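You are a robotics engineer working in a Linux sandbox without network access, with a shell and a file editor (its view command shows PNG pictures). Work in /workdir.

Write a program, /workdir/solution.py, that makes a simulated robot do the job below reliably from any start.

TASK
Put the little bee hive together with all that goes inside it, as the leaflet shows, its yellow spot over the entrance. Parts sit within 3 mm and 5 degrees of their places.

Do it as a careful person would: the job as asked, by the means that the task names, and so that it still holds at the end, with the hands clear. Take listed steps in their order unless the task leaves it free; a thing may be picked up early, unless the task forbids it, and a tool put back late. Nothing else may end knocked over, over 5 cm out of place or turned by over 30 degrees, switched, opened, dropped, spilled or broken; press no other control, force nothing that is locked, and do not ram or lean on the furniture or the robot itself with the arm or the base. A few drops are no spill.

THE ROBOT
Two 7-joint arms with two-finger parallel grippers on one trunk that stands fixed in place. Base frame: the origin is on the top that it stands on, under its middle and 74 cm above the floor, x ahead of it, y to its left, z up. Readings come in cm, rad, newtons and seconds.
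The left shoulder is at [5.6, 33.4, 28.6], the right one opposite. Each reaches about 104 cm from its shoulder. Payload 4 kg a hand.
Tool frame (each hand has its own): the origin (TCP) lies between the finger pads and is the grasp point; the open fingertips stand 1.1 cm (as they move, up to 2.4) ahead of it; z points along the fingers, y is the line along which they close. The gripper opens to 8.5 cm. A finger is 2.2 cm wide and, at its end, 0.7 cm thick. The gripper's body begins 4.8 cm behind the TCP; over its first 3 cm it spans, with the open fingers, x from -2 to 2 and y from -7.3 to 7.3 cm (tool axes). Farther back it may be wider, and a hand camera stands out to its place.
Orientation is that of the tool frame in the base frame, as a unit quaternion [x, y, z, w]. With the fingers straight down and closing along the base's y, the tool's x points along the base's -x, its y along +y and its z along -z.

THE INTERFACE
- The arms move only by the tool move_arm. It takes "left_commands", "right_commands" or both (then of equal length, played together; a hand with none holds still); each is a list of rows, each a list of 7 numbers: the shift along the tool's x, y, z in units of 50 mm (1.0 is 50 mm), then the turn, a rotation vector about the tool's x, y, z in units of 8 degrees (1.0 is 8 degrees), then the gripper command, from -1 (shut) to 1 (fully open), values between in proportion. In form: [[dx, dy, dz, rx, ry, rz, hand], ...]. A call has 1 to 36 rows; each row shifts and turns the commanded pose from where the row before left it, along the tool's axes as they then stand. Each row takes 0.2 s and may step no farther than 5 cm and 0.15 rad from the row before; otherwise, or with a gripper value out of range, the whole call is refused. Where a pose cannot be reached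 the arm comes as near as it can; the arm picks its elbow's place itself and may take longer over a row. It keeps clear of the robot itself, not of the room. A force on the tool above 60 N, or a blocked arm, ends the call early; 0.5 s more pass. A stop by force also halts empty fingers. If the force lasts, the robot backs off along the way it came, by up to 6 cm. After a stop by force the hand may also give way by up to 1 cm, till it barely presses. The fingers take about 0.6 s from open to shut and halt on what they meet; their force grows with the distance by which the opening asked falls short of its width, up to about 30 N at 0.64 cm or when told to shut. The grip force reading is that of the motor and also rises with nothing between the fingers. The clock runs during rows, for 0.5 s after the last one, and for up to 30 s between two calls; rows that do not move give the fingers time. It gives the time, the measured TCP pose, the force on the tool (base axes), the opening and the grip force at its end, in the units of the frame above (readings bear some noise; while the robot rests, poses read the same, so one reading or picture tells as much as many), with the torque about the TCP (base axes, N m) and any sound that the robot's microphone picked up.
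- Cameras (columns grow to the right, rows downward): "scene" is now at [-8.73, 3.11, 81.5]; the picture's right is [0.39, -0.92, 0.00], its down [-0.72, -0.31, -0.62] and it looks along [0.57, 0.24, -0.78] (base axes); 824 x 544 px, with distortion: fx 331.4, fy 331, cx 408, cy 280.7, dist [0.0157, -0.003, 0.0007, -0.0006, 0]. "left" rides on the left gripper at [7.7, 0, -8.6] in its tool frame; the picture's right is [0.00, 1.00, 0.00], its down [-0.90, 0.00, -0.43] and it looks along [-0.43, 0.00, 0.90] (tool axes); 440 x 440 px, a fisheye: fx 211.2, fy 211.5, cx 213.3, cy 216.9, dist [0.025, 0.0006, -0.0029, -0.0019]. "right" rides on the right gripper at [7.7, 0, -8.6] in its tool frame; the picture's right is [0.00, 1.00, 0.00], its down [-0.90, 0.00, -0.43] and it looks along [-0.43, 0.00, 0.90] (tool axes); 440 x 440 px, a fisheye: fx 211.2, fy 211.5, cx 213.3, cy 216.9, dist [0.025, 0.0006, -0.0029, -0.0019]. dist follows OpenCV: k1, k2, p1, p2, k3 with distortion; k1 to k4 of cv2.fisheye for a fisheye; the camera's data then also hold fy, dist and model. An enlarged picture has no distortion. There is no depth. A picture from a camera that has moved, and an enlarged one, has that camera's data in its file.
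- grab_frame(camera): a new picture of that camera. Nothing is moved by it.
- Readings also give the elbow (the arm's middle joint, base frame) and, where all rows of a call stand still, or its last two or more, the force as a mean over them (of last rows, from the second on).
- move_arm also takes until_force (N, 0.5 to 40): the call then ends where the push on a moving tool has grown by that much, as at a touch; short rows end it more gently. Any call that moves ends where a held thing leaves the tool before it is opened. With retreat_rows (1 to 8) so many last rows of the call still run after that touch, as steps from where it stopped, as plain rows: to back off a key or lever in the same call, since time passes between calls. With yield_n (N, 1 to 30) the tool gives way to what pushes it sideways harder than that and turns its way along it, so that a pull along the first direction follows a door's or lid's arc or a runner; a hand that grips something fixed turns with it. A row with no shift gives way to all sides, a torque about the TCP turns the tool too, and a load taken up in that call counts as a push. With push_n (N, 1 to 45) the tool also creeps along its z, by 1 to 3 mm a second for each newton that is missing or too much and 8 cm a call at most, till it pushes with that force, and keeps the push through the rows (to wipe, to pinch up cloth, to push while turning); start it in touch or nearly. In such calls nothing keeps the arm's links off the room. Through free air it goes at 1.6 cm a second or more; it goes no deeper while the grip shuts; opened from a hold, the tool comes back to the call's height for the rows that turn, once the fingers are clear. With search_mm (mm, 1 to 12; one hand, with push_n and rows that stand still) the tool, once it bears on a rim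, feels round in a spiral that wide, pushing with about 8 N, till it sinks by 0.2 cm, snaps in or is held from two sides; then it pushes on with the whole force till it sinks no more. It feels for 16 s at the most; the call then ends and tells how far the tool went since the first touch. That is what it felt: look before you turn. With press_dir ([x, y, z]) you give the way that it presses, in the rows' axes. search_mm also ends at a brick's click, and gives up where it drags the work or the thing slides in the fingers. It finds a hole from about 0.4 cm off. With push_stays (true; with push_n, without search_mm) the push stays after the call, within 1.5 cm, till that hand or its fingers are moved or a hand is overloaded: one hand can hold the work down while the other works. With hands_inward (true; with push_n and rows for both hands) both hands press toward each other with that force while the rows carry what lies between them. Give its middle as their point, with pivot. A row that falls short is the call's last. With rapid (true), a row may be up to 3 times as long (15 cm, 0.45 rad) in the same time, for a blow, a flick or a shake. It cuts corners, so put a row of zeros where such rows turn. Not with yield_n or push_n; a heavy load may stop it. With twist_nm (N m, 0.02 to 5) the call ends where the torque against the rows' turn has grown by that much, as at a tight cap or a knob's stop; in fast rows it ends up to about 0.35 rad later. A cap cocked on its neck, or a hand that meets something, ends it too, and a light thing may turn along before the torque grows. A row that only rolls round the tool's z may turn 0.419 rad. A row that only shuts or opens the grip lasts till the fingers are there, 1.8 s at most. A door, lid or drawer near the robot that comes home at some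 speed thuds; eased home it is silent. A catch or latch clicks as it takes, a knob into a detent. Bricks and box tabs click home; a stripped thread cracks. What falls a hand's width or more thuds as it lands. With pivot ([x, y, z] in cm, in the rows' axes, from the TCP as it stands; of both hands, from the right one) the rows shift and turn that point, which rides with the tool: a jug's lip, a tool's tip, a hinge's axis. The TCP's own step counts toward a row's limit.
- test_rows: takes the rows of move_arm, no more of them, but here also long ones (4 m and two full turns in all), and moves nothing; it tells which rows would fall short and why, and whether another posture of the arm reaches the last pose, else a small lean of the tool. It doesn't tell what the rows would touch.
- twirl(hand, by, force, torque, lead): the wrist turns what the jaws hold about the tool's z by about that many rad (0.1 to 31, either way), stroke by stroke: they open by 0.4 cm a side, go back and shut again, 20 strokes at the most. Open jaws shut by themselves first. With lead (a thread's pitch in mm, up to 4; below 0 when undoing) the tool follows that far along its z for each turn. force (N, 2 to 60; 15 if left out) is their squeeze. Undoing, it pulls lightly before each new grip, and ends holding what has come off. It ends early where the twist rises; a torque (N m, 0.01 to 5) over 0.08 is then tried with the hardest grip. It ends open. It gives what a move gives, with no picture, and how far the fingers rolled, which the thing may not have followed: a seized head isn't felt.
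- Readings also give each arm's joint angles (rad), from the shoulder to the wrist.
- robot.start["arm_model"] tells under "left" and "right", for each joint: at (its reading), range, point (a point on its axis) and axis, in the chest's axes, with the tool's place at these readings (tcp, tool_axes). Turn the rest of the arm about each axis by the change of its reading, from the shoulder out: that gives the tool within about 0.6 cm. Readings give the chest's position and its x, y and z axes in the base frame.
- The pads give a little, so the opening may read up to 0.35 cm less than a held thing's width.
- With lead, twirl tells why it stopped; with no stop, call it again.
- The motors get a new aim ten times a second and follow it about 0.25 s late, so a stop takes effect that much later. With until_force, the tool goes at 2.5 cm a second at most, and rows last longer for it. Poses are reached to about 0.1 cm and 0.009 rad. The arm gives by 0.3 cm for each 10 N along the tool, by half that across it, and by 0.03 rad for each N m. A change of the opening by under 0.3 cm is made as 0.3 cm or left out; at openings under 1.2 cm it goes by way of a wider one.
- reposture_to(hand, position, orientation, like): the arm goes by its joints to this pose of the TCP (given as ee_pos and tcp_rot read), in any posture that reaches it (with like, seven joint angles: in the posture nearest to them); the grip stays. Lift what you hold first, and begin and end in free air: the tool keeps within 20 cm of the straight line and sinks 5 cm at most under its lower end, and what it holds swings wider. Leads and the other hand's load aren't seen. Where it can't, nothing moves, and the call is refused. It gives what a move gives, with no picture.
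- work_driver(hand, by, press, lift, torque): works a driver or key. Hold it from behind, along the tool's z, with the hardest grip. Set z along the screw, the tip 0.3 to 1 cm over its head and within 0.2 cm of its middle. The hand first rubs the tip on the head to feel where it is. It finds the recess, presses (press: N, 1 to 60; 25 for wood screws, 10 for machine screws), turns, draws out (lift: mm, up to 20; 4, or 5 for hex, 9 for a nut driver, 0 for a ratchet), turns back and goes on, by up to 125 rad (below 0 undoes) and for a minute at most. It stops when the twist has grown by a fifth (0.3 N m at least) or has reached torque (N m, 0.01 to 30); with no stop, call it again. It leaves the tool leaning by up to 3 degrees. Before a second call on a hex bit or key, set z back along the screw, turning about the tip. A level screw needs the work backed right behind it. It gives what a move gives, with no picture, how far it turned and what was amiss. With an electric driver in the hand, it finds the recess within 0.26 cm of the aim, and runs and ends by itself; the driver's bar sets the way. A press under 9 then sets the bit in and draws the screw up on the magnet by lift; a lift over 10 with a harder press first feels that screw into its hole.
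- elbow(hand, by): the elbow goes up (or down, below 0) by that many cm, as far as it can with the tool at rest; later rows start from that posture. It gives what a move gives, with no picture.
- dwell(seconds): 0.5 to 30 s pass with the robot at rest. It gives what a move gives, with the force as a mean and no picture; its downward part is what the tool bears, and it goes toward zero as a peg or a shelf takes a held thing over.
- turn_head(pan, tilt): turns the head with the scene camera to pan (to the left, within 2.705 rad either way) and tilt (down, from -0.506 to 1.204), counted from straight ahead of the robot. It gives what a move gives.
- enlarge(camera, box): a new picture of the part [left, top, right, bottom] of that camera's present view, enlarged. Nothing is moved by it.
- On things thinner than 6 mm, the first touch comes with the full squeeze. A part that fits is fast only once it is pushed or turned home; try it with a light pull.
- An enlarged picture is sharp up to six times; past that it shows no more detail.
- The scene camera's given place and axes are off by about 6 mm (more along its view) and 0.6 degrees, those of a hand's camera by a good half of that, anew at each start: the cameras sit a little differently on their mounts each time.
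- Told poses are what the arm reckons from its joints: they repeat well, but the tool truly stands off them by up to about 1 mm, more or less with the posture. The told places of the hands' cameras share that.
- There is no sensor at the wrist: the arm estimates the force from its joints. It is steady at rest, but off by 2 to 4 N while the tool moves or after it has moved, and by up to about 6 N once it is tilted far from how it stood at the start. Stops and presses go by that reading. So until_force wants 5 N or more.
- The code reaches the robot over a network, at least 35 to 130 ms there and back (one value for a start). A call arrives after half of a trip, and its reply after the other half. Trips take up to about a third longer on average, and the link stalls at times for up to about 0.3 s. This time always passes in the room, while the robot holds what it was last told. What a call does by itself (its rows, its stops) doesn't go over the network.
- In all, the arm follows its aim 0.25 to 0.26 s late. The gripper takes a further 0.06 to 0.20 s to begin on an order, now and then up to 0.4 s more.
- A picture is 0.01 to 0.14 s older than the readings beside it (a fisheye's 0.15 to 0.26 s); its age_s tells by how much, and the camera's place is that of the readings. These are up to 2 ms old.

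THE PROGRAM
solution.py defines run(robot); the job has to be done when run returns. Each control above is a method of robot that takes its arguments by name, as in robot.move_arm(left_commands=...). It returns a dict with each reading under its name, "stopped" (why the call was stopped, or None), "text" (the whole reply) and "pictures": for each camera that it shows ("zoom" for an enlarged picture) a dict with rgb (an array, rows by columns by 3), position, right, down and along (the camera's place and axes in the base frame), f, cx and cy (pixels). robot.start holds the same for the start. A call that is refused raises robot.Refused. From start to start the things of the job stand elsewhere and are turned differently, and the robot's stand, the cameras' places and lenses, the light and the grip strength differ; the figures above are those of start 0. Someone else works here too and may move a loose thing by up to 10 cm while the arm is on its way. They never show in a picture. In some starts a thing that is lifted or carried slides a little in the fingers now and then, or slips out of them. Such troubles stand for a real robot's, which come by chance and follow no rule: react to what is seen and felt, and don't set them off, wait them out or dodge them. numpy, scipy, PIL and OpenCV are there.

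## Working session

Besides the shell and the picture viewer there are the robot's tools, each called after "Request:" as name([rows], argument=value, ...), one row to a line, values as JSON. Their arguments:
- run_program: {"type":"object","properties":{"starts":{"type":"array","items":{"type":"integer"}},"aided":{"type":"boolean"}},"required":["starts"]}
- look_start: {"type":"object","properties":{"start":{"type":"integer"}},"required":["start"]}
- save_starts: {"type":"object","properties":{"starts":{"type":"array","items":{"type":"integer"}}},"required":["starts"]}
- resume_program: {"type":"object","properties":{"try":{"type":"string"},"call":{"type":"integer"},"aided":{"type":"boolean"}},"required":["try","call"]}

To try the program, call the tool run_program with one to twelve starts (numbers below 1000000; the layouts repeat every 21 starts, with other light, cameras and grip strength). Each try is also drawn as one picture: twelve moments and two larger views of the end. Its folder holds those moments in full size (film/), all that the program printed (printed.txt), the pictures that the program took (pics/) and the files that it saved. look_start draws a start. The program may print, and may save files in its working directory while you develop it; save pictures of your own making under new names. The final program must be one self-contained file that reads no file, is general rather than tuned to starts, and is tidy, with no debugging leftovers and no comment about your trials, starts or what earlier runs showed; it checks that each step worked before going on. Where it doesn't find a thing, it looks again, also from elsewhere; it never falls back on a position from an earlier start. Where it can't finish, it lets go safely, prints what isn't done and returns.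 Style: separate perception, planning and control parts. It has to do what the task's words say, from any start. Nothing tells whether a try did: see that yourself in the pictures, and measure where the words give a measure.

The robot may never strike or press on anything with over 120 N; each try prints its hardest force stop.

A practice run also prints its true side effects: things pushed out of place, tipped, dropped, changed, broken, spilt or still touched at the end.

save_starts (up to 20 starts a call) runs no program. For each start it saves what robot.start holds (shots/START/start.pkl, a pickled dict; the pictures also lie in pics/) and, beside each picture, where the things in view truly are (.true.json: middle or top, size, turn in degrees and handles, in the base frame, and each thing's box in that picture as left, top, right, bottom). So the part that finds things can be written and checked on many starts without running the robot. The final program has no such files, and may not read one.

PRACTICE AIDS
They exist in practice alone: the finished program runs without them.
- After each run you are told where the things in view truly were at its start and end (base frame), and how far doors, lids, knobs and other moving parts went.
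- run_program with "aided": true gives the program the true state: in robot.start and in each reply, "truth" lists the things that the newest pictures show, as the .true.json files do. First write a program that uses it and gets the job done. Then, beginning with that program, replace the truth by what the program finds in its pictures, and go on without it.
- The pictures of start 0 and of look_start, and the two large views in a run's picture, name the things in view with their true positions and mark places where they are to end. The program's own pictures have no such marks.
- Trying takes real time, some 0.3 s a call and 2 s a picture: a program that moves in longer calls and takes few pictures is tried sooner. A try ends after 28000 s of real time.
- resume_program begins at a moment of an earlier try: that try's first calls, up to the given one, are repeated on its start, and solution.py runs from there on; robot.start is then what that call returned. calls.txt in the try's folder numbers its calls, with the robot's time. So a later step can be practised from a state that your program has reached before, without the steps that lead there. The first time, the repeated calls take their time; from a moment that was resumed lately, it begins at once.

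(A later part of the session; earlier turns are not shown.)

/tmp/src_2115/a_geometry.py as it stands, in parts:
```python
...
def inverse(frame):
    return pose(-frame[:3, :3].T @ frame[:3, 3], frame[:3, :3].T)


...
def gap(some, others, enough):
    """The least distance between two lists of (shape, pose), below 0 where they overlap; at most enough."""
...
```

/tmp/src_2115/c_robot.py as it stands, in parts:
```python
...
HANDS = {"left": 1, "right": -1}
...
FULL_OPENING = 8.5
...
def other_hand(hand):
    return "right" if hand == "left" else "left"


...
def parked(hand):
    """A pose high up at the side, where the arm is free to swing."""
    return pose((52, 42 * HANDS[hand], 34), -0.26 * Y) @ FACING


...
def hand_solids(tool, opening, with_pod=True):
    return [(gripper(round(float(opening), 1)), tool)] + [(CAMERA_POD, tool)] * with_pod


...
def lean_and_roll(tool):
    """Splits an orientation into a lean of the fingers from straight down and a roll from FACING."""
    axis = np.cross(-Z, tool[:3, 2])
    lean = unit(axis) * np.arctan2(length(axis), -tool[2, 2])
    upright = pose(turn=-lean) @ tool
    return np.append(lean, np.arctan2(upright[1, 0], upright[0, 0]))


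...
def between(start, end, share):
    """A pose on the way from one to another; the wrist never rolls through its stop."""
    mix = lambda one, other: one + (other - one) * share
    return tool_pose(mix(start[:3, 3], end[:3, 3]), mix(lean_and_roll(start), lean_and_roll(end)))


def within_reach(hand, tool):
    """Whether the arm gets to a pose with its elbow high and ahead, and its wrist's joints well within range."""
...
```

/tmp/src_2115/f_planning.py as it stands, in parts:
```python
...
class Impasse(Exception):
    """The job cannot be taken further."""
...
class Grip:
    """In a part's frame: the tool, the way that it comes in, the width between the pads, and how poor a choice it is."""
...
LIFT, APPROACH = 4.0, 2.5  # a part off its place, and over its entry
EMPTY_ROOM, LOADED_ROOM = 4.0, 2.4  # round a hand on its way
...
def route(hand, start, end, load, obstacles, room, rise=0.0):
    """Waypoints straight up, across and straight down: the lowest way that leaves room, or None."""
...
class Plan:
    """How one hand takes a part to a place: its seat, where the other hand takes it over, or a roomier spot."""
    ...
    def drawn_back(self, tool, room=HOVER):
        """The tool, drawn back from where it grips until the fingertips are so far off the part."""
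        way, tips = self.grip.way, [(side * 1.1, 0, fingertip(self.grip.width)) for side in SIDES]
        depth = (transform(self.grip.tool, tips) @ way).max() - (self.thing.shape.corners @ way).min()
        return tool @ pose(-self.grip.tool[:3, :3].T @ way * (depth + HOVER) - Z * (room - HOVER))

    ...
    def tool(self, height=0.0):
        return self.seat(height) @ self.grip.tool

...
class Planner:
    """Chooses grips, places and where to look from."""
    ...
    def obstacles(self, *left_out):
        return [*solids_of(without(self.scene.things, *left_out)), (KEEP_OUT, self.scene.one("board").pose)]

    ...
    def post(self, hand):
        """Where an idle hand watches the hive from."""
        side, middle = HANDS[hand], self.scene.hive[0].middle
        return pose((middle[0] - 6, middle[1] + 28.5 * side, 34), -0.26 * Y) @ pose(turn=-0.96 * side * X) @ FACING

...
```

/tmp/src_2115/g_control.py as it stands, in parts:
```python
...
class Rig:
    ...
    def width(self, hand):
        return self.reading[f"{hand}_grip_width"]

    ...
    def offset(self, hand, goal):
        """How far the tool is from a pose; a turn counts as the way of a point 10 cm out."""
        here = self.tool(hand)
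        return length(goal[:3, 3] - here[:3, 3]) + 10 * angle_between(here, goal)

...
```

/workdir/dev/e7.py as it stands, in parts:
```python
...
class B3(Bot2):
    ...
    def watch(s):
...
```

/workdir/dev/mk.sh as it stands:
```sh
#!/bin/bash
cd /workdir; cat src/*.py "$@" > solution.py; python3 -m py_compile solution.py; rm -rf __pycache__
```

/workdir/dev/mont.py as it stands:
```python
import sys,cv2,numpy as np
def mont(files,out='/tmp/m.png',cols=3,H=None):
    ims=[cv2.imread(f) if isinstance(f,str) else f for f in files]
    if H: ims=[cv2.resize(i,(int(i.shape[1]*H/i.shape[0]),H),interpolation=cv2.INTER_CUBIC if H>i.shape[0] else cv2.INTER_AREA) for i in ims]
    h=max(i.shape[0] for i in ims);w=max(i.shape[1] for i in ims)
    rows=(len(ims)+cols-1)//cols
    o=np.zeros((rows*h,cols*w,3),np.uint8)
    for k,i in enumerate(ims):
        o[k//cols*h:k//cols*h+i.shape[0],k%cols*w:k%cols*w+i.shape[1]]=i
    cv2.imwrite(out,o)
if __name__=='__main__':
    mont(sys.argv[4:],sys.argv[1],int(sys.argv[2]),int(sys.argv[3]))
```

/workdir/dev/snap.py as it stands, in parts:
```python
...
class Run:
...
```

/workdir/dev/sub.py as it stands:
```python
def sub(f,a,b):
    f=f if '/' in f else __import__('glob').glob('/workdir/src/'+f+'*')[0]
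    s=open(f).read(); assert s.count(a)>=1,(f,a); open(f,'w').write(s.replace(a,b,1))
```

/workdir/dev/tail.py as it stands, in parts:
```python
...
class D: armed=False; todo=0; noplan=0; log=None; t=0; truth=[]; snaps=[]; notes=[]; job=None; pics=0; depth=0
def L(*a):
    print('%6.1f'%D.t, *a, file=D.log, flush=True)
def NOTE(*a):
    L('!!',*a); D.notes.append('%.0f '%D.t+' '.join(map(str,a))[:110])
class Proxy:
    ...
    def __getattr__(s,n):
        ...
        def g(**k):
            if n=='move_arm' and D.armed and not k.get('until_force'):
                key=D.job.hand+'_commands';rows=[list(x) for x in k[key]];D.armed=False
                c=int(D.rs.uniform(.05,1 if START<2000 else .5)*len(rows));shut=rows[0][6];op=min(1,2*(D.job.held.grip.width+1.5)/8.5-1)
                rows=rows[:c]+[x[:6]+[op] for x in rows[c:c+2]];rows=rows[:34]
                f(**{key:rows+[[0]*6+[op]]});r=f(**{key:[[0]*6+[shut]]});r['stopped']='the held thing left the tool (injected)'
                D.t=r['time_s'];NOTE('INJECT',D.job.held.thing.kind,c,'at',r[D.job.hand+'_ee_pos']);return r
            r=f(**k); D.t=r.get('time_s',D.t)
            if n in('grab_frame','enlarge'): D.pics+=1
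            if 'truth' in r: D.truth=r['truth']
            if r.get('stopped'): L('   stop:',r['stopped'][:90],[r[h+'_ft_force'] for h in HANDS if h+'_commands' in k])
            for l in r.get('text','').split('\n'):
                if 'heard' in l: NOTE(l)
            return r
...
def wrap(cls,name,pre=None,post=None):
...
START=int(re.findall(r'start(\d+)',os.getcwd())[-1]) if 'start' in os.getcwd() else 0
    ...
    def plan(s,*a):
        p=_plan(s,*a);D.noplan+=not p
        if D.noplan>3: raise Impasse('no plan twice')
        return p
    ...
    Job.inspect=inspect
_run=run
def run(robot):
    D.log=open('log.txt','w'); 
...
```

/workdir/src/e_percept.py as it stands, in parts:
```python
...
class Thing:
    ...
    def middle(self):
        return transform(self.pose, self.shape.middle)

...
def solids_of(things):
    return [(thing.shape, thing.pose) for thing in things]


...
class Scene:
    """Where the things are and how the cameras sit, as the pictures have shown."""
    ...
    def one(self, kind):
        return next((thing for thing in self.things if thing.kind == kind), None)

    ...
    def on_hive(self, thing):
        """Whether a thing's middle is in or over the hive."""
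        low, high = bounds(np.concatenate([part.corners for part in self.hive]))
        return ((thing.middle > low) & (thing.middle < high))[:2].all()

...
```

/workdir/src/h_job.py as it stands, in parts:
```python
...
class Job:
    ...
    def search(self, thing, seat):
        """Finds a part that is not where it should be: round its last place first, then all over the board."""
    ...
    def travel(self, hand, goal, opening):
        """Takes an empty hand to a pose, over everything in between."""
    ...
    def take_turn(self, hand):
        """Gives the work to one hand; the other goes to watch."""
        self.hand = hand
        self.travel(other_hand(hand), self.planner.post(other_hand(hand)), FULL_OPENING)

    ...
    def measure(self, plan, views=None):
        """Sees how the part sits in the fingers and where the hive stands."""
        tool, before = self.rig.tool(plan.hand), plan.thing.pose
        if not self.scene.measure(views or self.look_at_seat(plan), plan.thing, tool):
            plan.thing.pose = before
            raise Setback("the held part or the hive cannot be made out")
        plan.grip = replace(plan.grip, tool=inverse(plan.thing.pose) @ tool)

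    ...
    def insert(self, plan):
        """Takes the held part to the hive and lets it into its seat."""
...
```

```bash
cd /workdir && cat src/c_robot*
```

```text
# ======================================================================== the robot's build

HANDS = {"left": 1, "right": -1}
UPPER_ARM, FOREARM, WRIST_TO_TCP, ARM_RADIUS = 42.1, 31.4, 31.0, 5.5
FULL_OPENING = 8.5
FACING = pose(turn=np.diag([1.0, -1.0, -1.0]))  # fingers down, the hand's camera on the far side
CAMERA_POD = Shape([box((3, 10.3), span(2.6), (-13.5, -8.0), "robot")])


def other_hand(hand):
    return "right" if hand == "left" else "left"


def shoulder(hand):
    return np.array([6.0, 33.2 * HANDS[hand], 28.6])


def parked(hand):
    """A pose high up at the side, where the arm is free to swing."""
    return pose((52, 42 * HANDS[hand], 34), -0.26 * Y) @ FACING


def fingertip(opening):
    """How far the fingertips stand ahead of the TCP."""
    return np.sqrt(5.67 ** 2 - (opening / 2 - 0.55) ** 2) - 3.2


@lru_cache(maxsize=None)
def gripper(opening):
    half, tip = opening / 2, fingertip(opening)
    links = np.array([(half + 0.1, tip - 3.5), (half + 2.5, tip - 3.5), (max(half + 3.2, 6.8), -6.0),
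                      (6.8, -9.5), (0, -9.5), (max(half - 2.2, 0), -4.6)])
    solids = [box(span(2.6), span(4.3), (-9, -4.8), "robot"),
              box((-5.4, -3), span(1.7), (-12.3, -8.4), "robot"),
              prism(2, (-WRIST_TO_TCP, -8.3), circle(4.6, corners=12), "robot"),
              prism(2, span(6, -WRIST_TO_TCP), circle(6.5, corners=12), "robot")]
    for side in SIDES:
        solids += [box(span(1.1), span(0.35, side * (half + 0.35)), (tip - 3.75, tip), "robot"),
                   box(span(0.75), span(0.71, side * (half + 0.71)), (tip - 3.75, tip - 0.65), "robot"),
                   prism(0, span(2), links * (side, 1), "robot")]
    return Shape(solids)


def hand_solids(tool, opening, with_pod=True):
    return [(gripper(round(float(opening), 1)), tool)] + [(CAMERA_POD, tool)] * with_pod


def wrist_of(tool):
    return transform(tool, -WRIST_TO_TCP * Z)


def lean_and_roll(tool):
    """Splits an orientation into a lean of the fingers from straight down and a roll from FACING."""
    axis = np.cross(-Z, tool[:3, 2])
    lean = unit(axis) * np.arctan2(length(axis), -tool[2, 2])
    upright = pose(turn=-lean) @ tool
    return np.append(lean, np.arctan2(upright[1, 0], upright[0, 0]))


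def tool_pose(position, angles):
    """The inverse of lean_and_roll."""
    return pose(position, angles[:3]) @ pose(turn=Z * angles[3]) @ FACING


def between(start, end, share):
    """A pose on the way from one to another; the wrist never rolls through its stop."""
    mix = lambda one, other: one + (other - one) * share
    return tool_pose(mix(start[:3, 3], end[:3, 3]), mix(lean_and_roll(start), lean_and_roll(end)))


def within_reach(hand, tool):
    """Whether the arm gets to a pose with its elbow high and ahead, and its wrist's joints well within range."""
    line = wrist_of(tool) - shoulder(hand)
    distance, way = length(line), unit(line)
    if not 28 < distance < UPPER_ARM + FOREARM - 1.5:
        return False
    along = (UPPER_ARM ** 2 - FOREARM ** 2 + distance ** 2) / (2 * distance)
    upper_arm = way * along + unit(Z - way * way[2]) * np.sqrt(UPPER_ARM ** 2 - along ** 2)
    forearm = unit(line - upper_arm)
    x, y, z = forearm @ tool[:3, :3]
    downward = unit(tool[:3, 2] - forearm * z) @ unit(forearm * forearm[2] - Z)
    return upper_arm[:2] @ unit(line[:2]) > 3 and -0.39 < z < 0.95 and downward > -0.6 \
        and max(abs(np.arctan2(y, x)), abs(lean_and_roll(tool)[3])) < 2.7
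```

```bash
cd /workdir && cat src/g_control*; grep -n "def gap" -A32 src/*.py | cut -d- -f3- | head -60
```

```text
# ======================================================================== control

FAST, CARRYING, GENTLE, CREEPING = 4.8, 3.0, 1.0, 0.25  # cm a row


class Rig:
    """Moves the arms and the fingers and takes the pictures."""

    def __init__(self, robot):
        self.robot, self.reading = robot, robot.start
        self.opening = dict.fromkeys(HANDS, FULL_OPENING)
        self.aim = {hand: self.tool(hand) for hand in HANDS}  # the orientation last commanded
        pictures = robot.start["pictures"]
        self.lenses = {camera: Lens(pictures[camera]) for camera in (*HANDS, "scene")}
        self.mounts = {hand: inverse(self.tool(hand)) @ camera_pose(pictures[hand]) for hand in HANDS}
        self.head = camera_pose(pictures["scene"])

    def tool(self, hand):
        return pose(self.reading[f"{hand}_ee_pos"], Rotation.from_quat(self.reading[f"{hand}_tcp_rot"]).as_matrix())

    def width(self, hand):
        return self.reading[f"{hand}_grip_width"]

    def force(self, hand):
        return np.array(self.reading[f"{hand}_ft_force"])

    def still_row(self, hand):
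        return [0.0] * 6 + [2 * self.opening[hand] / FULL_OPENING - 1]

    def rows(self, hand, waypoints, speed):
        """Eased rows from the present pose through the waypoints, and the orientation that each commands."""
        here, aim = self.tool(hand), self.aim[hand]
        lag = pose(turn=here[:3, :3].T @ aim[:3, :3])
        rows, last = [], here
        for goal in waypoints:
            sweep = length(lean_and_roll(goal) - lean_and_roll(here))
            effort = max(length(goal[:3, 3] - here[:3, 3]) / speed, sweep / min(0.115, speed / 25))
            count = int(np.ceil(1.5 * effort)) if effort > 1 else 1
            for share in np.arange(1, count + 1) / count:
                point = between(here, goal, share * share * (3 - 2 * share))
                shift = aim[:3, :3].T @ (point[:3, 3] - last[:3, 3])
                turn = turn_of(inverse(aim) @ point @ lag)
                last, aim = point, point @ lag
                rows.append(([*map(float, shift / 5), *map(float, np.degrees(turn) / 8), self.still_row(hand)[6]], aim))
            here = goal
        return rows

    def move(self, paths, speed=FAST, guard=None, rest=0):
        """Takes hands through their waypoints. Returns why the move was stopped, or None."""
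        plans = {hand: self.rows(hand, waypoints, speed) for hand, waypoints in paths.items()}
        count = max(map(len, plans.values())) + rest
        for hand, plan in plans.items():
            plan += [(self.still_row(hand), plan[-1][1])] * (count - len(plan))
        for first in range(0, count, 36):
            batch = {hand: plan[first:first + 36] for hand, plan in plans.items()}
            self.reading = self.robot.move_arm(
                **{f"{hand}_commands": [row for row, _ in plan] for hand, plan in batch.items()},
                **({"until_force": guard} if guard else {}))
            stopped = self.reading["stopped"]
            for hand, plan in batch.items():
                followed = not stopped and angle_between(plan[-1][1], self.tool(hand)) < 0.03
                self.aim[hand] = plan[-1][1] if followed else self.tool(hand)
            if stopped:
                return stopped
        return None

    def offset(self, hand, goal):
        """How far the tool is from a pose; a turn counts as the way of a point 10 cm out."""
        here = self.tool(hand)
        return length(goal[:3, 3] - here[:3, 3]) + 10 * angle_between(here, goal)

    def settle(self, hand, goal, point):
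        """Works off the arm's friction until a point that rides with the tool is over where the goal puts it."""
        local = transform(inverse(goal), point)
        for _ in range(3):
            here = self.tool(hand)
            miss = point - transform(here, local)
            level = angle_between(here, goal) < 0.01
            if level and length(miss[:2]) < 0.05:
                break
            stopped = self.move({hand: [shifted(here, miss) if level else goal]}, GENTLE, rest=1)
            if stopped:
                return stopped
        return None

    def jaws(self, hand, opening):
        self.opening[hand] = float(np.clip(opening, 0, FULL_OPENING))
        self.reading = self.robot.move_arm(**{f"{hand}_commands": [self.still_row(hand)]})

    def wound_up(self, hand):
        """Whether the shoulder has turned so far that the arm may no longer follow."""
        turn, lean = self.reading[f"{hand}_joint angles"][:2]
        return abs(turn) > 1.8 or lean < 0

    def park(self, hand):
        """Parks a hand in the posture with the elbow up and the wrist unwound."""
        goal = parked(hand)
        line = goal[:3, 3] - shoulder(hand)
        self.reading = self.robot.reposture_to(
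            hand=hand, position=goal[:3, 3].tolist(),
            orientation=Rotation.from_matrix(goal[:3, :3]).as_quat().tolist(),
            like=[float(-HANDS[hand] * np.arctan2(line[1], line[0])), 0.2, 0.0, 1.55, 0.0, 1.1, 0.0])
        self.aim[hand] = self.tool(hand) if self.offset(hand, goal) > 0.6 else goal

    def face(self, point):
        """Turns the head to a point."""
        line = point - self.head[:3, 3]
        self.reading = self.robot.turn_head(pan=float(np.arctan2(point[1], point[0])),
                                            tilt=float(np.arctan2(-line[2], length(line[:2]))))
        self.head = camera_pose(self.picture("scene"))

    def picture(self, camera, points=None):
        """A picture, enlarged to the points if any are given."""
        place = self.head if camera == "scene" else self.tool(camera) @ self.mounts[camera]
        window = None if points is None else self.lenses[camera].window(transform(inverse(place), points))
        if window is None:
            return self.robot.grab_frame(camera=camera)["pictures"][camera]
        return self.robot.enlarge(camera=camera, box=window)["pictures"]["zoom"]
src/a_geometry.py:227:def gap(some, others, enough):
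    """The least distance between two lists of (shape, pose), below 0 where they overlap; at most enough."""
    least = enough
    for one, other in product(some, others):
        if length(transform(one[1], one[0].middle) - transform(other[1], other[0].middle)) \
                > one[0].radius + other[0].radius + enough:
            continue
        for (probe, probe_pose), (shape, frame) in ((one, other), (other, one)):
            points = transform(inverse(frame) @ probe_pose, probe.skin)
            points = points[((points > shape.low - enough) & (points < shape.high + enough)).all(1)]
            if len(points):
                least = min(least, shape.distances(points).min())
    return least


def heights(solids, spots):
    """How high the solids reach over each spot."""
    eye, flat = np.append(spots.mean((0, 1)), 2000.0), spots.reshape(-1, 2)
    rays = unit(np.c_[flat, np.zeros(len(flat))] - eye)
    depth = np.min([shape.cast(transform(inverse(frame), eye), rays @ frame[:3, :3]) for shape, frame in solids], 0)
    return np.maximum(eye[2] + depth * rays[:, 2], 0).reshape(spots.shape[:2])
```

```bash
cd /workdir && cat > dev/ho.py <<'E'
from snap import *
R=Run('030_start2013')
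sc,V,t,d=R.load(76,True);m76=V[0].meta
sc,V,t,d=R.load(77,True);m=V[0].meta
P=Planner(sc)
for h in HANDS: print(h,m['tools'][h][:3,3],np.degrees(lean_and_roll(m['tools'][h])),m['widths'][h],'post',P.post(h)[:3,3])
gh='right';th='left'
g=Grip(inverse(t.pose)@m['tools'][gh],(inverse(t.pose)@m['tools'][gh])[:3,2],1.4,0)
giver=Plan(t,gh,g,sc.one('board'))
for room in (9,10,11,12,14,16):
    back=giver.drawn_back(m['tools'][gh],room)
    obs=P.obstacles()+hand_solids(m['tools'][th],1.4)
    load=lambda tool:hand_solids(tool,FULL_OPENING)
    print(room,back[:3,3],'reach',within_reach(gh,back),'gap',gap(load(back),obs,9),'post gap',gap(load(P.post(gh)),obs,9),
      'fwd',route(gh,back,P.post(gh),load,obs,EMPTY_ROOM) is not None,'rev',route(gh,P.post(gh),back,load,obs,EMPTY_ROOM) is not None,
      'park',route(gh,back,parked(gh),load,obs,EMPTY_ROOM) is not None)
back=giver.drawn_back(m['tools'][gh],9)
for s in np.linspace(0,1,15):
    w=between(back,P.post(gh),s);print(w[:3,3],within_reach(gh,w),'%.2f'%gap(load(w),obs,9))
E
cd dev && python3 ho.py; for r in 015_start1013 019_start1103 023_start1109 024_start26; do echo == $r; grep -n -B5 "no way" ../runs/$r/log.txt | cut -c1-170 | head -24; done
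```

```text
left [47.98 -6.3  28.33] [-41.33  -0.87   0.   -72.61] 3.44 post [47.28 46.63 34.  ]
right [ 49.81 -11.51  30.78] [ 47.11  19.83  -0.   -81.82] 1.41 post [ 47.28 -10.37  34.  ]
9 [ 53.24 -19.67  37.92] reach True gap 8.513527 post gap -0.16906929 fwd False rev False park True
10 [ 53.55 -20.39  38.55] reach True gap 8.519113 post gap -0.16906929 fwd False rev False park True
11 [ 53.85 -21.1   39.17] reach True gap 8.52749 post gap -0.16906929 fwd False rev False park True
12 [ 54.15 -21.82  39.8 ] reach False gap 8.757627 post gap -0.16906929 fwd False rev False park True
14 [ 54.75 -23.26  41.06] reach False gap 9 post gap -0.16906929 fwd False rev False park True
16 [ 55.36 -24.69  42.31] reach False gap 9 post gap -0.16906929 fwd False rev False park True
[ 53.24 -19.67  37.92] True 8.51
[ 52.82 -19.01  37.64] True 7.78
[ 52.39 -18.34  37.36] True 6.95
[ 51.97 -17.68  37.08] True 6.15
[ 51.54 -17.01  36.8 ] True 5.20
[ 51.11 -16.35  36.52] True 4.02
[ 50.69 -15.68  36.24] True 2.83
[ 50.26 -15.02  35.96] True 2.25
[ 49.84 -14.35  35.68] True 1.88
[ 49.41 -13.69  35.4 ] True 1.59
[ 48.98 -13.02  35.12] True 1.31
[ 48.56 -12.36  34.84] True 1.12
[ 48.13 -11.7   34.56] True 0.69
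[ 47.7  -11.03  34.28] True 0.15
[ 47.28 -10.37  34.  ] True -0.17
== 015_start1013
92- 241.0    feel True [0.06 0.   0.04] F [ 1.7 -0.4 -1. ]
93- 246.9 !! INJECT excluder 17 at [52.33, 14.83, 29.25]
94- 246.9 !! Setback go the part slipped out
95- 246.9  > back_off
96- 249.4  > search
97: 254.5 !! Setback search there is no way for the hand
98- 254.5  > back_off
99- 257.0  > search
100: 257.0 !! Setback search there is no way for the hand
101- 257.0  > back_off
102- 259.2  > search
103: 259.2 !! Setback search there is no way for the hand
104- 259.2  > back_off
105- 261.4  > search
106: 261.4 !! Setback search there is no way for the hand
107- 261.4  > back_off
108- 263.6  > search
109: 263.6 !! Setback search there is no way for the hand
110- 263.6  > back_off
111- 265.9  > search
112: 265.9 !! Setback search there is no way for the hand
113- 265.9  > back_off
114- 268.0  > search
115: 268.0 !! Setback search there is no way for the hand
== 019_start1103
98- 253.7  > search
99- 266.4   #24 recover True excluder [51.31 21.14 16.15] [  0.2 -48.8  -0.2] moved [-0.6  -0.04  7.94] ev 0.74 [0.79, 0.73, 0.7, 0.72]  true [51.5, 21.2, 16.2] y90.0 t49
100- 266.4 !! found excluder [51.31 21.14 16.15] [  0.2 -48.8  -0.2] rr [-0.19 -0.06 -0.05]
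101- 266.4  plan left [  0. -41.  -0.] [ 0.  8. -0.] w 0.4 open 2.4
102- 266.4  > pick
103: 266.4 !! Setback pick there is no way for the hand
--
184- 497.0    stop: stopped in row 22 (left hand): the force on the tool passed its limit at 78 N (the reading [[-0.3, 0.3, 4.1]]
185- 497.0 !! Setback go stopped in row 22 (left hand): the force on the tool passed its limit at 78 N (the readings are from after the stop); the commanded pose is now t
186- 497.0  > back_off
187- 499.5  > search
188- 505.2 !! SHORT go left [  1.94  -4.38 -12.41] 24.72
189: 505.2 !! Setback search there is no way for the hand
190- 505.2  > back_off
191- 507.5  > search
192: 507.5 !! Setback search there is no way for the hand
193- 507.5  > back_off
194- 509.6  > search
195: 509.6 !! Setback search there is no way for the hand
196- 509.6  > back_off
197- 511.7  > search
198: 511.7 !! Setback search there is no way for the hand
199- 511.7  > back_off
200- 513.7  > search
== 023_start1109
873-1723.3 !! lower failed frame [-0.06  0.09  0.69] tilt 0.0 turn 0.0
874-1728.8 !! Setback insert the part does not go in
875-1728.8  > put_down
876-1728.8  > carry
877-1730.2    feel True [ 0.   -0.01 -0.05] F [ 1.3 -1.1 -1.9]
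878:1730.2 !! Setback carry there is no way for the hand
879-1730.2  > put_down
880-1730.2  > carry
881-1731.8    feel True [-0.02 -0.02  0.04] F [ 0.6 -0.5 -3.1]
882:1731.8 !! Setback carry there is no way for the hand
883-1731.8  > put_down
884-1731.8  > carry
885-1733.4    feel True [-0.01  0.05 -0.01] F [ 0.6 -0.2 -2.4]
886:1733.4 !! Setback carry there is no way for the hand
887-1733.4  > put_down
888-1733.4  > carry
889-1736.2    feel True [ 0.03  0.03 -0.17] F [ 0.7  0.9 -2.1]
890:1736.2 !! Setback carry there is no way for the hand
891-1736.2  > put_down
892-1736.2  > carry
893-1737.4    feel True [-0.01 -0.03 -1.5 ] F [ 0.9 -0.8 -2.2]
894:1737.4 !! Setback carry there is no way for the hand
895-1737.4  > put_down
896-1737.4  > carry
== 024_start26
136- 540.2   #29 measure True excluder [47.97  0.06 24.01] [  -2.6    3.2 -122.1] moved [0.02 0.12 0.  ] ev 0.78 [0.57, 0.83, 0.81] hive 0.89 true [48.0, 0.1, 24.0] y148.
137- 547.2    feel True [0.1  0.08 0.06] F [-2.4 -2.3  2.2]
138- 547.2   #30 confirm True excluder [47.95  0.08 23.92] [  -2.6    3.2 -122.2] moved [-0.02  0.02 -0.09] ev 0.82 [0.66, 0.83]  true [48.0, 0.1, 24.0] y148.0 t4 err [-0
139- 549.3  grasped 0.36 35.7 F [-2.2 -1.   0.8]
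140- 549.3  > let_go
141: 553.6 !! Setback hand_over there is no way for the hand
```

```bash
cd /workdir/dev && cat > ho.py <<'E'
from snap import *
import re
for f in sorted(glob.glob('/workdir/runs/*/log.txt')):
    name=f.split('/')[-2];lines=open(f).read().split('\n')
    for k,l in enumerate(lines):
        if 'handed over' in l or 'hand_over there is no way' in l:
            if 'let_go' not in ''.join(lines[k-3:k]): continue
            try:
                n=int(re.findall(r'#(\d+) confirm',' '.join(lines[k-8:k]))[-1])
                th=[re.search(r'plan (\w+)',x).group(1) for x in lines[:k] if 'TAKER' in x][-1];gh,th=th,other_hand(th)
                d=pickle.load(open('/workdir/runs/'+name+'/snaps.pkl','rb'))[n]
            except Exception as e: print(name,'skip',e);continue
            sc=Scene();sc.things=[Thing(kk,p.copy()) for kk,p in d['after']];sc.hive=[sc.things[i] for i in d['hive']];t=sc.things[d['thing']];m=d['views'][0]
            P=Planner(sc)
            loc=inverse(t.pose)@m['tools'][gh]
            giver=Plan(t,gh,Grip(loc,loc[:3,2],m['widths'][gh],0),sc.one('board'))
            back=giver.drawn_back(m['tools'][gh],9)
            obs=P.obstacles()+hand_solids(m['tools'][th],m['widths'][th]-2);load=lambda tool:hand_solids(tool,FULL_OPENING)
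            print(name,t.kind,gh,'FAIL' if 'no way' in l else 'ok  ',t.middle,'hive y %.0f'%sc.hive[0].middle[1],'post gap %.1f'%gap(load(P.post(gh)),obs,9),'reach',within_reach(gh,back),
              'post',route(gh,back,P.post(gh),load,obs,EMPTY_ROOM) is not None,'park',route(gh,back,parked(gh),load,obs,EMPTY_ROOM) is not None)
E
python3 ho.py
```

```text
015_start1010 excluder right ok   [55.17 10.03 23.89] hive y 18 post gap 9.0 reach True post True park True
015_start1016 block left ok   [48.15 10.12 24.07] hive y 13 post gap 9.0 reach True post True park True
015_start1016 cork left ok   [ 48.04 -10.04  24.06] hive y 13 post gap 9.0 reach True post True park True
019_start1101 feeder left ok   [55.29 -0.23 30.13] hive y 18 post gap 9.0 reach False post True park True
019_start1102 excluder right ok   [ 48.17 -10.33  23.91] hive y 13 post gap 2.9 reach True post True park True
019_start1102 roof left ok   [47.8   9.87 36.26] hive y 13 post gap 9.0 reach True post True park True
023_start1104 fondant left ok   [54.85 -0.46 23.95] hive y 18 post gap 9.0 reach True post True park True
023_start1105 frame right ok   [48.2  -0.09 23.32] hive y 18 post gap 5.1 reach True post True park True
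023_start1105 frame right ok   [ 48.09 -10.13  23.72] hive y 18 post gap 1.9 reach True post True park True
023_start1107 block left ok   [54.84 -0.02 23.95] hive y 18 post gap 9.0 reach True post True park True
023_start1107 frame right ok   [48.05 -0.02 23.82] hive y 18 post gap 5.2 reach True post True park True
023_start1109 body left ok   [48.48 -0.02 23.81] hive y 13 post gap 9.0 reach True post True park True
024_start26 excluder left FAIL [47.95  0.08 23.92] hive y 13 post gap 9.0 reach False post True park True
027_start34 plug left ok   [48.03 -0.12 24.02] hive y 18 post gap 9.0 reach True post True park True
028_start1111 block left ok   [54.88  0.3  24.35] hive y 13 post gap 9.0 reach True post True park True
029_start2000 frame right ok   [47.97 -9.79 23.88] hive y 13 post gap 2.7 reach True post True park True
029_start2002 frame right ok   [47.92 -0.12 23.91] hive y 18 post gap 6.8 reach True post True park True
029_start2002 frame right ok   [48.15 -9.99 24.08] hive y 18 post gap 1.9 reach True post True park True
029_start2004 frame right ok   [47.93  0.11 23.83] hive y 18 post gap 8.1 reach True post True park True
030_start2011 frame right ok   [54.94 10.08 35.79] hive y 13 post gap 9.0 reach True post True park False
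030_start2012 frame right ok   [ 47.95 -10.08  24.  ] hive y 13 post gap 2.6 reach True post True park True
030_start2013 frame right FAIL [ 48.05 -10.28  23.81] hive y 18 post gap -0.2 reach True post False park True
030_start2013 frame right ok   [ 47.93 -10.18  23.96] hive y 18 post gap 1.9 reach True post True park True
030_start2014 excluder right ok   [ 47.99 -10.1   23.84] hive y 13 post gap 3.0 reach True post True park True
```

```bash
cd /workdir && cp -r src /tmp/src_v2 && cat > /tmp/e.py <<'E'
import sys; sys.path.insert(0,'/workdir/dev')
from sub import sub
sub('f','''        return route(plan.hand, self.post(plan.hand), end, lambda tool: hand_solids(tool, plan.opening),
''','''        return route(plan.hand, self.refuge(plan.hand, others), end, lambda tool: hand_solids(tool, plan.opening),
''')
sub('f','''    def lookout(self, hand, point, roll):
''','''    def refuge(self, hand, solids):
        """Where an idle hand waits: at its post, or farther aside if the solids come near that."""
        post = self.post(hand)
        return parked(hand) if gap(hand_solids(post, FULL_OPENING), solids, EMPTY_ROOM) < LOADED_ROOM else post

    def lookout(self, hand, point, roll):
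''')
sub('h','''        """Gives the work to one hand; the other goes to watch."""
        self.hand = hand
        self.travel(other_hand(hand), self.planner.post(other_hand(hand)), FULL_OPENING)
''','''        """Gives the work to one hand; the other goes to watch, if there is room for that."""
        self.hand, other, tool = hand, other_hand(hand), self.rig.tool(hand)
        solids = self.held.load(tool) if self.held else hand_solids(tool, self.rig.width(hand))
        self.travel(other, self.planner.refuge(other, solids), FULL_OPENING)
''')
sub('h','''        self.carry(plan.tool(plan.entry + APPROACH))
        self.measure(plan)
''','''        self.carry(plan.tool(plan.entry + APPROACH))
        self.take_turn(plan.hand)
        self.measure(plan)
''')
E
python3 /tmp/e.py && diff -r /tmp/src_v2 src; 
python3 - <<'E'
p='/workdir/dev/tail.py';s=open(p).read()
s=s.replace("_run=run\n","""wrap(Job,'travel',pre=lambda s,h,g,o:s.rig.offset(h,g)>1 and (NOTE('to refuge',h) if np.allclose(g,parked(h)) else L('  to post',h,'%.1f'%s.rig.offset(h,g),bool(s.held)) if s.scene.hive and np.allclose(g,s.planner.post(h)) else 0))
if 9200<=START<9300:
    MEETING_POINTS=[(48,-10,24),(48,-10,30),(48,-13,26)]
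    _carry,_build=Job.carry,Job.build_in
    def carry(s,goal):
        D.armed=D.todo>0;D.todo-=1
        try: _carry(s,goal)
        finally: D.armed=False
    def build(s,st):
        D.todo=int(st.kind=='frame')
        if st.kind=='feeder': raise Impasse('enough')
        _build(s,st)
    Job.carry,Job.build_in=carry,build
_run=run
""").replace("(.05,1 if START<2000 else .5)","(.05,1 if START<2000 else .5)")
open(p,'w').write(s)
E
python3 dev/lint.py; dev/mk.sh dev/tail.py; for s in 9200 9201 9202 9203 9204 9205 9206; do echo $s $((s%21)); done; echo 2013 $((2013%21)) 70 $((70%21))
cd dev && python3 - <<'E'
from snap import *
# how near the working hand comes to the idle hand's post in ordinary steps
worst=[]
for f in sorted(glob.glob('/workdir/runs/02[4-9]*/snaps.pkl')+glob.glob('/workdir/runs/03*/snaps.pkl'))[:30]:
    for d in pickle.load(open(f,'rb')):
        if d['name']!='measure' or len(d['views'])!=3 or d['views'][0]['cam']=='scene': continue
        sc=Scene();sc.things=[Thing(k,p.copy()) for k,p in d['after']];sc.hive=[sc.things[i] for i in d['hive']];t=sc.things[d['thing']];m=d['views'][0];h=m['cam']
        if not sc.on_hive(t): continue
        worst.append((round(float(gap(hand_solids(Planner(sc).post(other_hand(h)),8.5),hand_solids(m['tools'][h],m['widths'][h])+solids_of([t]),12)),1),f.split('/')[-2],t.kind))
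print(len(worst),sorted(worst)[:6])
E
```

```text
diff -r /tmp/src_v2/f_planning.py src/f_planning.py
383c383
<         return route(plan.hand, self.post(plan.hand), end, lambda tool: hand_solids(tool, plan.opening),
---
>         return route(plan.hand, self.refuge(plan.hand, others), end, lambda tool: hand_solids(tool, plan.opening),
463a464,468
> 
>     def refuge(self, hand, solids):
>         """Where an idle hand waits: at its post, or farther aside if the solids come near that."""
>         post = self.post(hand)
>         return parked(hand) if gap(hand_solids(post, FULL_OPENING), solids, EMPTY_ROOM) < LOADED_ROOM else post
diff -r /tmp/src_v2/h_job.py src/h_job.py
150,152c150,153
<         """Gives the work to one hand; the other goes to watch."""
<         self.hand = hand
<         self.travel(other_hand(hand), self.planner.post(other_hand(hand)), FULL_OPENING)
---
>         """Gives the work to one hand; the other goes to watch, if there is room for that."""
>         self.hand, other, tool = hand, other_hand(hand), self.rig.tool(hand)
>         solids = self.held.load(tool) if self.held else hand_solids(tool, self.rig.width(hand))
>         self.travel(other, self.planner.refuge(other, solids), FULL_OPENING)
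340a342
>         self.take_turn(plan.hand)
undefined []
unused []
unused attrs []
unknown attrs ['vertices', 'default_rng', 'equations', 'start', 'move_arm', 'reposture_to', 'turn_head', 'Refused', 'simplices', 'neighbors', 'points', 'enlarge', 'grab_frame']
long lines [] lines 2233
9200 2
9201 3
9202 4
9203 5
9204 6
9205 7
9206 8
2013 18 70 7
1216 [(7.6, '026_start31', 'frame'), (8.0, '026_start31', 'frame'), (9.0, '026_start31', 'frame'), (9.2, '024_start22', 'fondant'), (9.2, '026_start31', 'frame'), (9.2, '028_start40', 'fondant')]
```

Request:
run_program(starts=[9205,9216,9202,2013], aided=true)

```text
start 9205: the program ran to its end; ended at 583 s after 317 calls; force stops 0; side effects: none; picture: runs/035_start9205/film.png
truly, at the start (base frame, cm): entrance block middle [69.5, 13.5, 1.6], turned 90.0 degrees; hive body middle [49.5, -9.0, 5.9], turned 90.0 degrees; wax frame middle [66.5, -21.0, 6.0], turned 90.0 degrees; wax frame middle [66.5, -16.0, 6.0], turned 90.0 degrees; wax frame middle [66.5, -11.0, 6.0], turned 90.0 degrees; wax frame middle [66.5, -6.0, 6.0], turned 90.0 degrees; queen excluder middle [66.5, -1.0, 7.0], turned 90.0 degrees; frame feeder middle [67.0, 34.0, 4.7], turned 90.0 degrees; fondant block middle [68.0, 5.5, 4.3], turned 90.0 degrees; crown board middle [67.0, 50.0, 2.8], turned 90.0 degrees; queen cell plug middle [69.5, 22.0, 3.0], turned 90.0 degrees; feed hole cork middle [69.5, 27.2, 2.0], turned 90.0 degrees; hive roof middle [50.0, 47.0, 4.5], turned 90.0 degrees; hive leaflet middle [29.7, 23.4, 13.3], turned 94.0 degrees; hive floor middle [53.3, 18.0, 2.7], turned 90.0 degrees; hive board middle [58.0, 18.0, 1.8], turned 90.0 degrees
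truly, at the end (base frame, cm): entrance block middle [57.8, 13.5, 2.8], turned 90.0 degrees; hive body middle [52.0, 18.0, 8.5], turned 90.0 degrees; wax frame middle [52.0, 13.9, 9.4], turned 90.0 degrees; wax frame middle [52.0, 11.2, 9.4], turned -90.0 degrees; wax frame middle [52.0, 16.6, 9.4], turned 90.0 degrees; wax frame middle [52.0, 19.4, 9.4], turned 90.0 degrees; queen excluder middle [52.1, 21.1, 8.2], turned 90.0 degrees; frame feeder middle [67.0, 34.0, 4.7], turned 90.0 degrees; fondant block middle [68.0, 5.5, 4.3], turned 90.0 degrees; crown board middle [67.0, 50.0, 2.8], turned 90.0 degrees; queen cell plug middle [69.5, 22.0, 3.0], turned 90.0 degrees; feed hole cork middle [69.5, 27.2, 2.0], turned 90.0 degrees; hive roof middle [50.0, 47.0, 4.5], turned 90.0 degrees; hive leaflet middle [29.7, 23.4, 13.3], turned 94.0 degrees; hive floor middle [53.3, 18.0, 2.7], turned 90.0 degrees; hive board middle [58.0, 18.0, 1.8], turned 90.0 degrees
Setback with the frame: the part slipped out.
Setback with the frame: the part slipped out.
Setback with the frame: the part slipped out.
Setback with the frame: the part slipped out.
Stopped: enough.
Not in place: feeder, fondant, crown, cork, plug, roof.
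t 583 pics 161 cpu 193
214 INJECT frame 3 at [65.83, -6.15, 25.29]
224 found frame [66.22 -6.21  5.95] [  -0.    -0.  -179.4] rr [-0.08 -0.21 -0.05]
297 INJECT frame 6 at [65.76, -10.87, 27.96]
311 found frame [ 66.2  -11.19   5.95] [ 0. -0. -0.] rr [-0.   -0.19 -0.05]
381 INJECT frame 12 at [60.88, -5.09, 27.8]
400 found frame [52.28 -5.    6.18] [ -0.6 -83.8  -0.7] rr [-0.02 -0.2  -0.02]
474 INJECT frame 8 at [54.62, -9.47, 18.68]
486 found frame [ 48.46 -10.99   1.6 ] [-76.1 -57.3  57.3] rr [-0.04 -0.19 -0.  ]
541 to refuge right
547 handed over frame

start 9216: the program ran to its end; ended at 719 s after 334 calls; force stops 0; side effects: none; picture: runs/035_start9216/film.png
truly, at the start (base frame, cm): entrance block middle [69.5, 13.5, 1.6], turned 90.0 degrees; hive body middle [49.5, -9.0, 5.9], turned 90.0 degrees; wax frame middle [66.5, -21.0, 6.0], turned 90.0 degrees; wax frame middle [66.5, -16.0, 6.0], turned 90.0 degrees; wax frame middle [66.5, -11.0, 6.0], turned 90.0 degrees; wax frame middle [66.5, -6.0, 6.0], turned 90.0 degrees; queen excluder middle [66.5, -1.0, 7.0], turned 90.0 degrees; frame feeder middle [67.0, 34.0, 4.7], turned 90.0 degrees; fondant block middle [68.0, 5.5, 4.3], turned 90.0 degrees; crown board middle [67.0, 50.0, 2.8], turned 90.0 degrees; queen cell plug middle [69.5, 22.0, 3.0], turned 90.0 degrees; feed hole cork middle [69.5, 27.2, 2.0], turned 90.0 degrees; hive roof middle [50.0, 47.0, 4.5], turned 90.0 degrees; hive leaflet middle [29.7, 22.1, 13.3], turned 89.0 degrees; hive floor middle [53.3, 18.0, 2.7], turned 90.0 degrees; hive board middle [58.0, 18.0, 1.8], turned 90.0 degrees
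truly, at the end (base frame, cm): hive body middle [52.0, 18.0, 8.5], turned 90.0 degrees; wax frame middle [52.0, 16.5, 9.4], turned 90.0 degrees; wax frame middle [52.0, 11.1, 9.4], turned -90.0 degrees; wax frame middle [52.0, 13.9, 9.4], turned 91.0 degrees; wax frame middle [52.0, 19.2, 9.4], turned 90.0 degrees; queen excluder middle [52.1, 21.0, 8.2], turned 90.0 degrees; frame feeder middle [67.0, 34.0, 4.7], turned 90.0 degrees; fondant block middle [68.0, 5.5, 4.3], turned 90.0 degrees; crown board middle [67.0, 50.0, 2.8], turned 90.0 degrees; queen cell plug middle [69.5, 22.0, 3.0], turned 90.0 degrees; feed hole cork middle [69.5, 27.2, 2.0], turned 90.0 degrees; hive roof middle [50.0, 47.0, 4.5], turned 90.0 degrees; hive leaflet middle [29.7, 22.1, 13.3], turned 89.0 degrees; hive floor middle [53.3, 18.0, 2.7], turned 90.0 degrees; hive board middle [58.0, 18.0, 1.8], turned 90.0 degrees
Setback with the frame: the part slipped out.
Setback with the frame: the part slipped out.
Setback with the frame: the part slipped out.
Setback with the frame: the part slipped out.
Stopped: enough.
Not in place: feeder, fondant, crown, cork, plug, roof.
t 719 pics 173 cpu 264
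233 INJECT frame 8 at [64.42, -3.37, 27.98]
244 found frame [65.93 -8.14  6.12] [25.6 -0.1 -0.1] rr [-0.07 -0.04  0.02]
338 INJECT frame 13 at [61.45, -8.92, 27.95]
353 found frame [ 62.65 -12.14   7.92] [   4.6   36.4 -171.6] rr [-0.15 -0.04  0.02]
409 no plan
409 shove frame ('right', array([ 73.58, -17.54,   7.84]), array([ 59.98, -17.54,   7.84]))
470 found frame [ 53.94 -15.81   5.95] [ -0.    0.  177.4] rr [-0.16 -0.01 -0.05]
503 INJECT frame 7 at [65.87, -14.46, 29.07]
514 found frame [ 63.79 -14.64   6.6 ] [ 43.9 -25.4   1.3] rr [-0.11 -0.04 -0.  ]
605 INJECT frame 7 at [54.97, -23.6, 10.94]
621 found frame [ 52.3  -21.03   1.6 ] [89.7  7.2  7.2] rr [-0.1  -0.03 -0.  ]
684 handed over frame

start 9202: the program ran to its end; ended at 671 s after 357 calls; force stops 0; side effects: none; picture: runs/035_start9202/film.png
truly, at the start (base frame, cm): entrance block middle [69.5, 13.5, 1.6], turned 90.0 degrees; hive body middle [49.5, -9.0, 5.9], turned 90.0 degrees; wax frame middle [66.5, -21.0, 6.0], turned 90.0 degrees; wax frame middle [66.5, -16.0, 6.0], turned 90.0 degrees; wax frame middle [66.5, -11.0, 6.0], turned 90.0 degrees; wax frame middle [66.5, -6.0, 6.0], turned 90.0 degrees; queen excluder middle [66.5, -1.0, 7.0], turned 90.0 degrees; frame feeder middle [67.0, 34.0, 4.7], turned 90.0 degrees; fondant block middle [68.0, 5.5, 4.3], turned 90.0 degrees; crown board middle [67.0, 50.0, 2.8], turned 90.0 degrees; queen cell plug middle [69.5, 22.0, 3.0], turned 90.0 degrees; feed hole cork middle [69.5, 27.2, 2.0], turned 90.0 degrees; hive roof middle [50.0, 47.0, 4.5], turned 90.0 degrees; hive leaflet middle [28.9, 24.6, 13.3], turned 85.0 degrees; hive floor middle [53.2, 18.0, 2.7], turned 90.0 degrees; hive board middle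 [58.0, 18.0, 1.8], turned 90.0 degrees
truly, at the end (base frame, cm): hive body middle [52.0, 18.0, 8.5], turned 90.0 degrees; wax frame middle [52.1, 11.2, 9.4], turned -90.0 degrees; wax frame middle [52.0, 16.6, 9.4], turned 90.0 degrees; wax frame middle [52.1, 19.3, 9.4], turned 90.0 degrees; wax frame middle [52.0, 13.9, 9.4], turned -90.0 degrees; queen excluder middle [52.1, 21.1, 8.2], turned 90.0 degrees; frame feeder middle [67.0, 34.0, 4.7], turned 90.0 degrees; fondant block middle [68.0, 5.5, 4.3], turned 90.0 degrees; crown board middle [67.0, 50.0, 2.8], turned 90.0 degrees; queen cell plug middle [69.5, 22.0, 3.0], turned 90.0 degrees; feed hole cork middle [69.5, 27.2, 2.0], turned 90.0 degrees; hive roof middle [50.0, 47.0, 4.5], turned 90.0 degrees; hive leaflet middle [28.9, 24.6, 13.3], turned 85.0 degrees; hive floor middle [53.3, 18.0, 2.7], turned 90.0 degrees; hive board middle [58.0, 18.0, 1.8], turned 90.0 degrees
Setback with the frame: the part slipped out.
Setback with the frame: the part slipped out.
Setback with the frame: the part slipped out.
Setback with the frame: the part slipped out.
Stopped: enough.
Not in place: feeder, fondant, crown, cork, plug, roof.
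t 671 pics 180 cpu 201
196 lower failed excluder [-0.02  0.03 11.35] tilt 0.7 turn 0.1
207 lower failed excluder [ 0.01  0.01 11.38] tilt 0.4 turn 0.2
250 INJECT frame 11 at [60.85, 2.93, 27.98]
260 found frame [53.87  0.46  6.18] [  0.3 -83.8   0.3] rr [-0.13 -0.14 -0.02]
333 INJECT frame 1 at [65.94, -16.07, 19.48]
347 found frame [ 66.33 -16.1    5.95] [0.  0.  0.2] rr [-0.07 -0.1  -0.05]
417 INJECT frame 8 at [65.18, -18.85, 27.85]
436 #53 trace_hive True [-0.12  0.16  0.  ]
436 found frame [ 65.95 -24.72   2.68] [115.   -0.7  -0.6] rr [-0.05 -0.02 -0.02]
494 to refuge right
501 handed over frame
558 INJECT frame 16 at [58.16, -19.48, 16.95]
572 found frame [ 55.43 -14.63   1.6 ] [-52.8  90.2 -90.3] rr [-0.17 -0.13 -0.  ]
629 to refuge right
635 handed over frame

start 2013: the program ran to its end; ended at 1265 s after 653 calls; force stops 0; side effects: none; picture: runs/035_start2013/film.png
truly, at the start (base frame, cm): entrance block middle [69.5, 13.5, 1.6], turned 90.0 degrees; hive body middle [49.5, -9.0, 5.9], turned 90.0 degrees; wax frame middle [66.5, -21.0, 6.0], turned 90.0 degrees; wax frame middle [66.5, -16.0, 6.0], turned 90.0 degrees; wax frame middle [66.5, -11.0, 6.0], turned 90.0 degrees; wax frame middle [66.5, -6.0, 6.0], turned 90.0 degrees; queen excluder middle [66.5, -1.0, 7.0], turned 90.0 degrees; frame feeder middle [67.0, 34.0, 4.7], turned 90.0 degrees; fondant block middle [68.0, 5.5, 4.3], turned 90.0 degrees; crown board middle [67.0, 50.0, 2.8], turned 90.0 degrees; queen cell plug middle [69.5, 22.0, 3.0], turned 90.0 degrees; feed hole cork middle [69.5, 27.2, 2.0], turned 90.0 degrees; hive roof middle [50.0, 47.0, 4.5], turned 90.0 degrees; hive leaflet middle [29.7, 22.1, 13.3], turned 89.0 degrees; hive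 floor middle [53.3, 18.0, 2.7], turned 90.0 degrees; hive board middle [58.0, 18.0, 1.8], turned 90.0 degrees
truly, at the end (base frame, cm): hive body middle [52.0, 18.0, 8.5], turned 90.0 degrees; hive roof middle [52.1, 18.0, 16.3], turned 89.0 degrees; hive leaflet middle [29.7, 22.1, 13.3], turned 89.0 degrees; hive floor middle [53.3, 18.0, 2.7], turned 90.0 degrees; hive board middle [58.0, 18.0, 1.8], turned 90.0 degrees
Setback with the block: the part slipped out.
Setback with the body: the part slipped out.
Setback with the excluder: the part slipped out.
Setback with the frame: the part slipped out.
Setback with the frame: the part slipped out.
Setback with the frame: the part slipped out.
Setback with the feeder: the part slipped out.
Setback with the fondant: the part slipped out.
Setback with the crown: the part slipped out.
Setback with the cork: the part slipped out.
Setback with the plug: the part slipped out.
Setback with the roof: the part slipped out.
The hive is together, each part within 1.1 mm and 1.8 degrees.
t 1265 pics 329 cpu 411
104 INJECT block 1 at [68.69, 13.38, 9.04]
118 found block [69.63 13.4   1.6 ] [ -0.   -0.  179.8] rr [-0.07  0.   -0.  ]
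207 INJECT body 9 at [45.16, 7.37, 17.07]
226 found body [49.9   2.99  7.53] [ 8.2 -2.9  2.5] rr [-0.1  -0.01  0.03]
300 INJECT excluder 7 at [64.96, 0.13, 29.26]
319 found excluder [65.92 -1.24  6.94] [ 2.3 -0.1 -0.3] rr [-0.18 -0.04 -0.06]
400 INJECT frame 11 at [60.75, 2.92, 27.97]
411 found frame [53.95  0.15  6.18] [  0.3 -83.8   0.3] rr [-0.15 -0.05 -0.02]
530 INJECT frame 4 at [66.1, -21.05, 27.16]
544 found frame [ 66.69 -22.64   5.83] [20.4 -0.1 -0.1] rr [-0.11  0.06 -0.07]
618 INJECT frame 5 at [54.49, -2.62, 17.98]
638 found frame [53.8  -0.55  6.18] [ -6.3 -83.6  -7. ] rr [-0.1  -0.05 -0.02]
692 to refuge right
700 handed over frame
749 INJECT feeder 6 at [66.4, 33.59, 25.06]
760 found feeder [66.76 33.95  4.65] [ 0. -0.  0.] rr [-0.04 -0.05 -0.05]
832 INJECT fondant 7 at [66.73, 6.68, 25.08]
846 found fondant [67.82  5.68  4.3 ] [ 0.   0.  -0.1] rr [-0.08 -0.02 -0.  ]
924 INJECT crown 4 at [60.92, 50.02, 20.61]
938 found crown [66.4  49.92  2.75] [ 0.  -0.  -0.3] rr [-0.    0.02 -0.05]
1010 INJECT cork 1 at [69.42, 27.06, 10.61]
1021 found cork [69.55 27.03  1.95] [-0. -0. -0.] rr [-0.05 -0.07 -0.05]
1094 INJECT plug 4 at [69.41, 21.92, 20.85]
1109 found plug [69.34 21.94  2.88] [-0.9  2.3  0. ] rr [-0.16 -0.06 -0.12]
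1184 INJECT roof 4 at [50.03, 47.01, 23.34]
1198 found roof [50.31 47.04  4.5 ] [ 0.   0.  -0.7] 0 err [0.01 0.04 0.  ]
```

```bash
cd /workdir && grep -h "to post.*True\|to refuge" runs/035_*/log.txt; dev/mk.sh && python3 dev/lint.py && cp solution.py /tmp/final_v3.py && diff /tmp/final_v2.py solution.py; grep -n "open(\|pickle\|truth\|TODO\|start [0-9]" solution.py
```

```text
 692.5 !! to refuge right
 706.2   to post right 41.6 True
 493.7 !! to refuge right
 507.8   to post right 41.3 True
 629.0 !! to refuge right
 640.3   to post right 41.4 True
 540.8 !! to refuge right
 552.7   to post right 41.4 True
 676.6   to post right 31.5 True
undefined []
unused []
unused attrs []
unknown attrs ['vertices', 'default_rng', 'equations', 'start', 'move_arm', 'reposture_to', 'turn_head', 'Refused', 'simplices', 'neighbors', 'points', 'enlarge', 'grab_frame']
long lines [] lines 2233
1576c1576
<         return route(plan.hand, self.post(plan.hand), end, lambda tool: hand_solids(tool, plan.opening),
---
>         return route(plan.hand, self.refuge(plan.hand, others), end, lambda tool: hand_solids(tool, plan.opening),
1657a1658,1662
>     def refuge(self, hand, solids):
>         """Where an idle hand waits: at its post, or farther aside if the solids come near that."""
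>         post = self.post(hand)
>         return parked(hand) if gap(hand_solids(post, FULL_OPENING), solids, EMPTY_ROOM) < LOADED_ROOM else post
> 
1932,1934c1937,1940
<         """Gives the work to one hand; the other goes to watch."""
<         self.hand = hand
<         self.travel(other_hand(hand), self.planner.post(other_hand(hand)), FULL_OPENING)
---
>         """Gives the work to one hand; the other goes to watch, if there is room for that."""
>         self.hand, other, tool = hand, other_hand(hand), self.rig.tool(hand)
>         solids = self.held.load(tool) if self.held else hand_solids(tool, self.rig.width(hand))
>         self.travel(other, self.planner.refuge(other, solids), FULL_OPENING)
2122a2129
>         self.take_turn(plan.hand)
```

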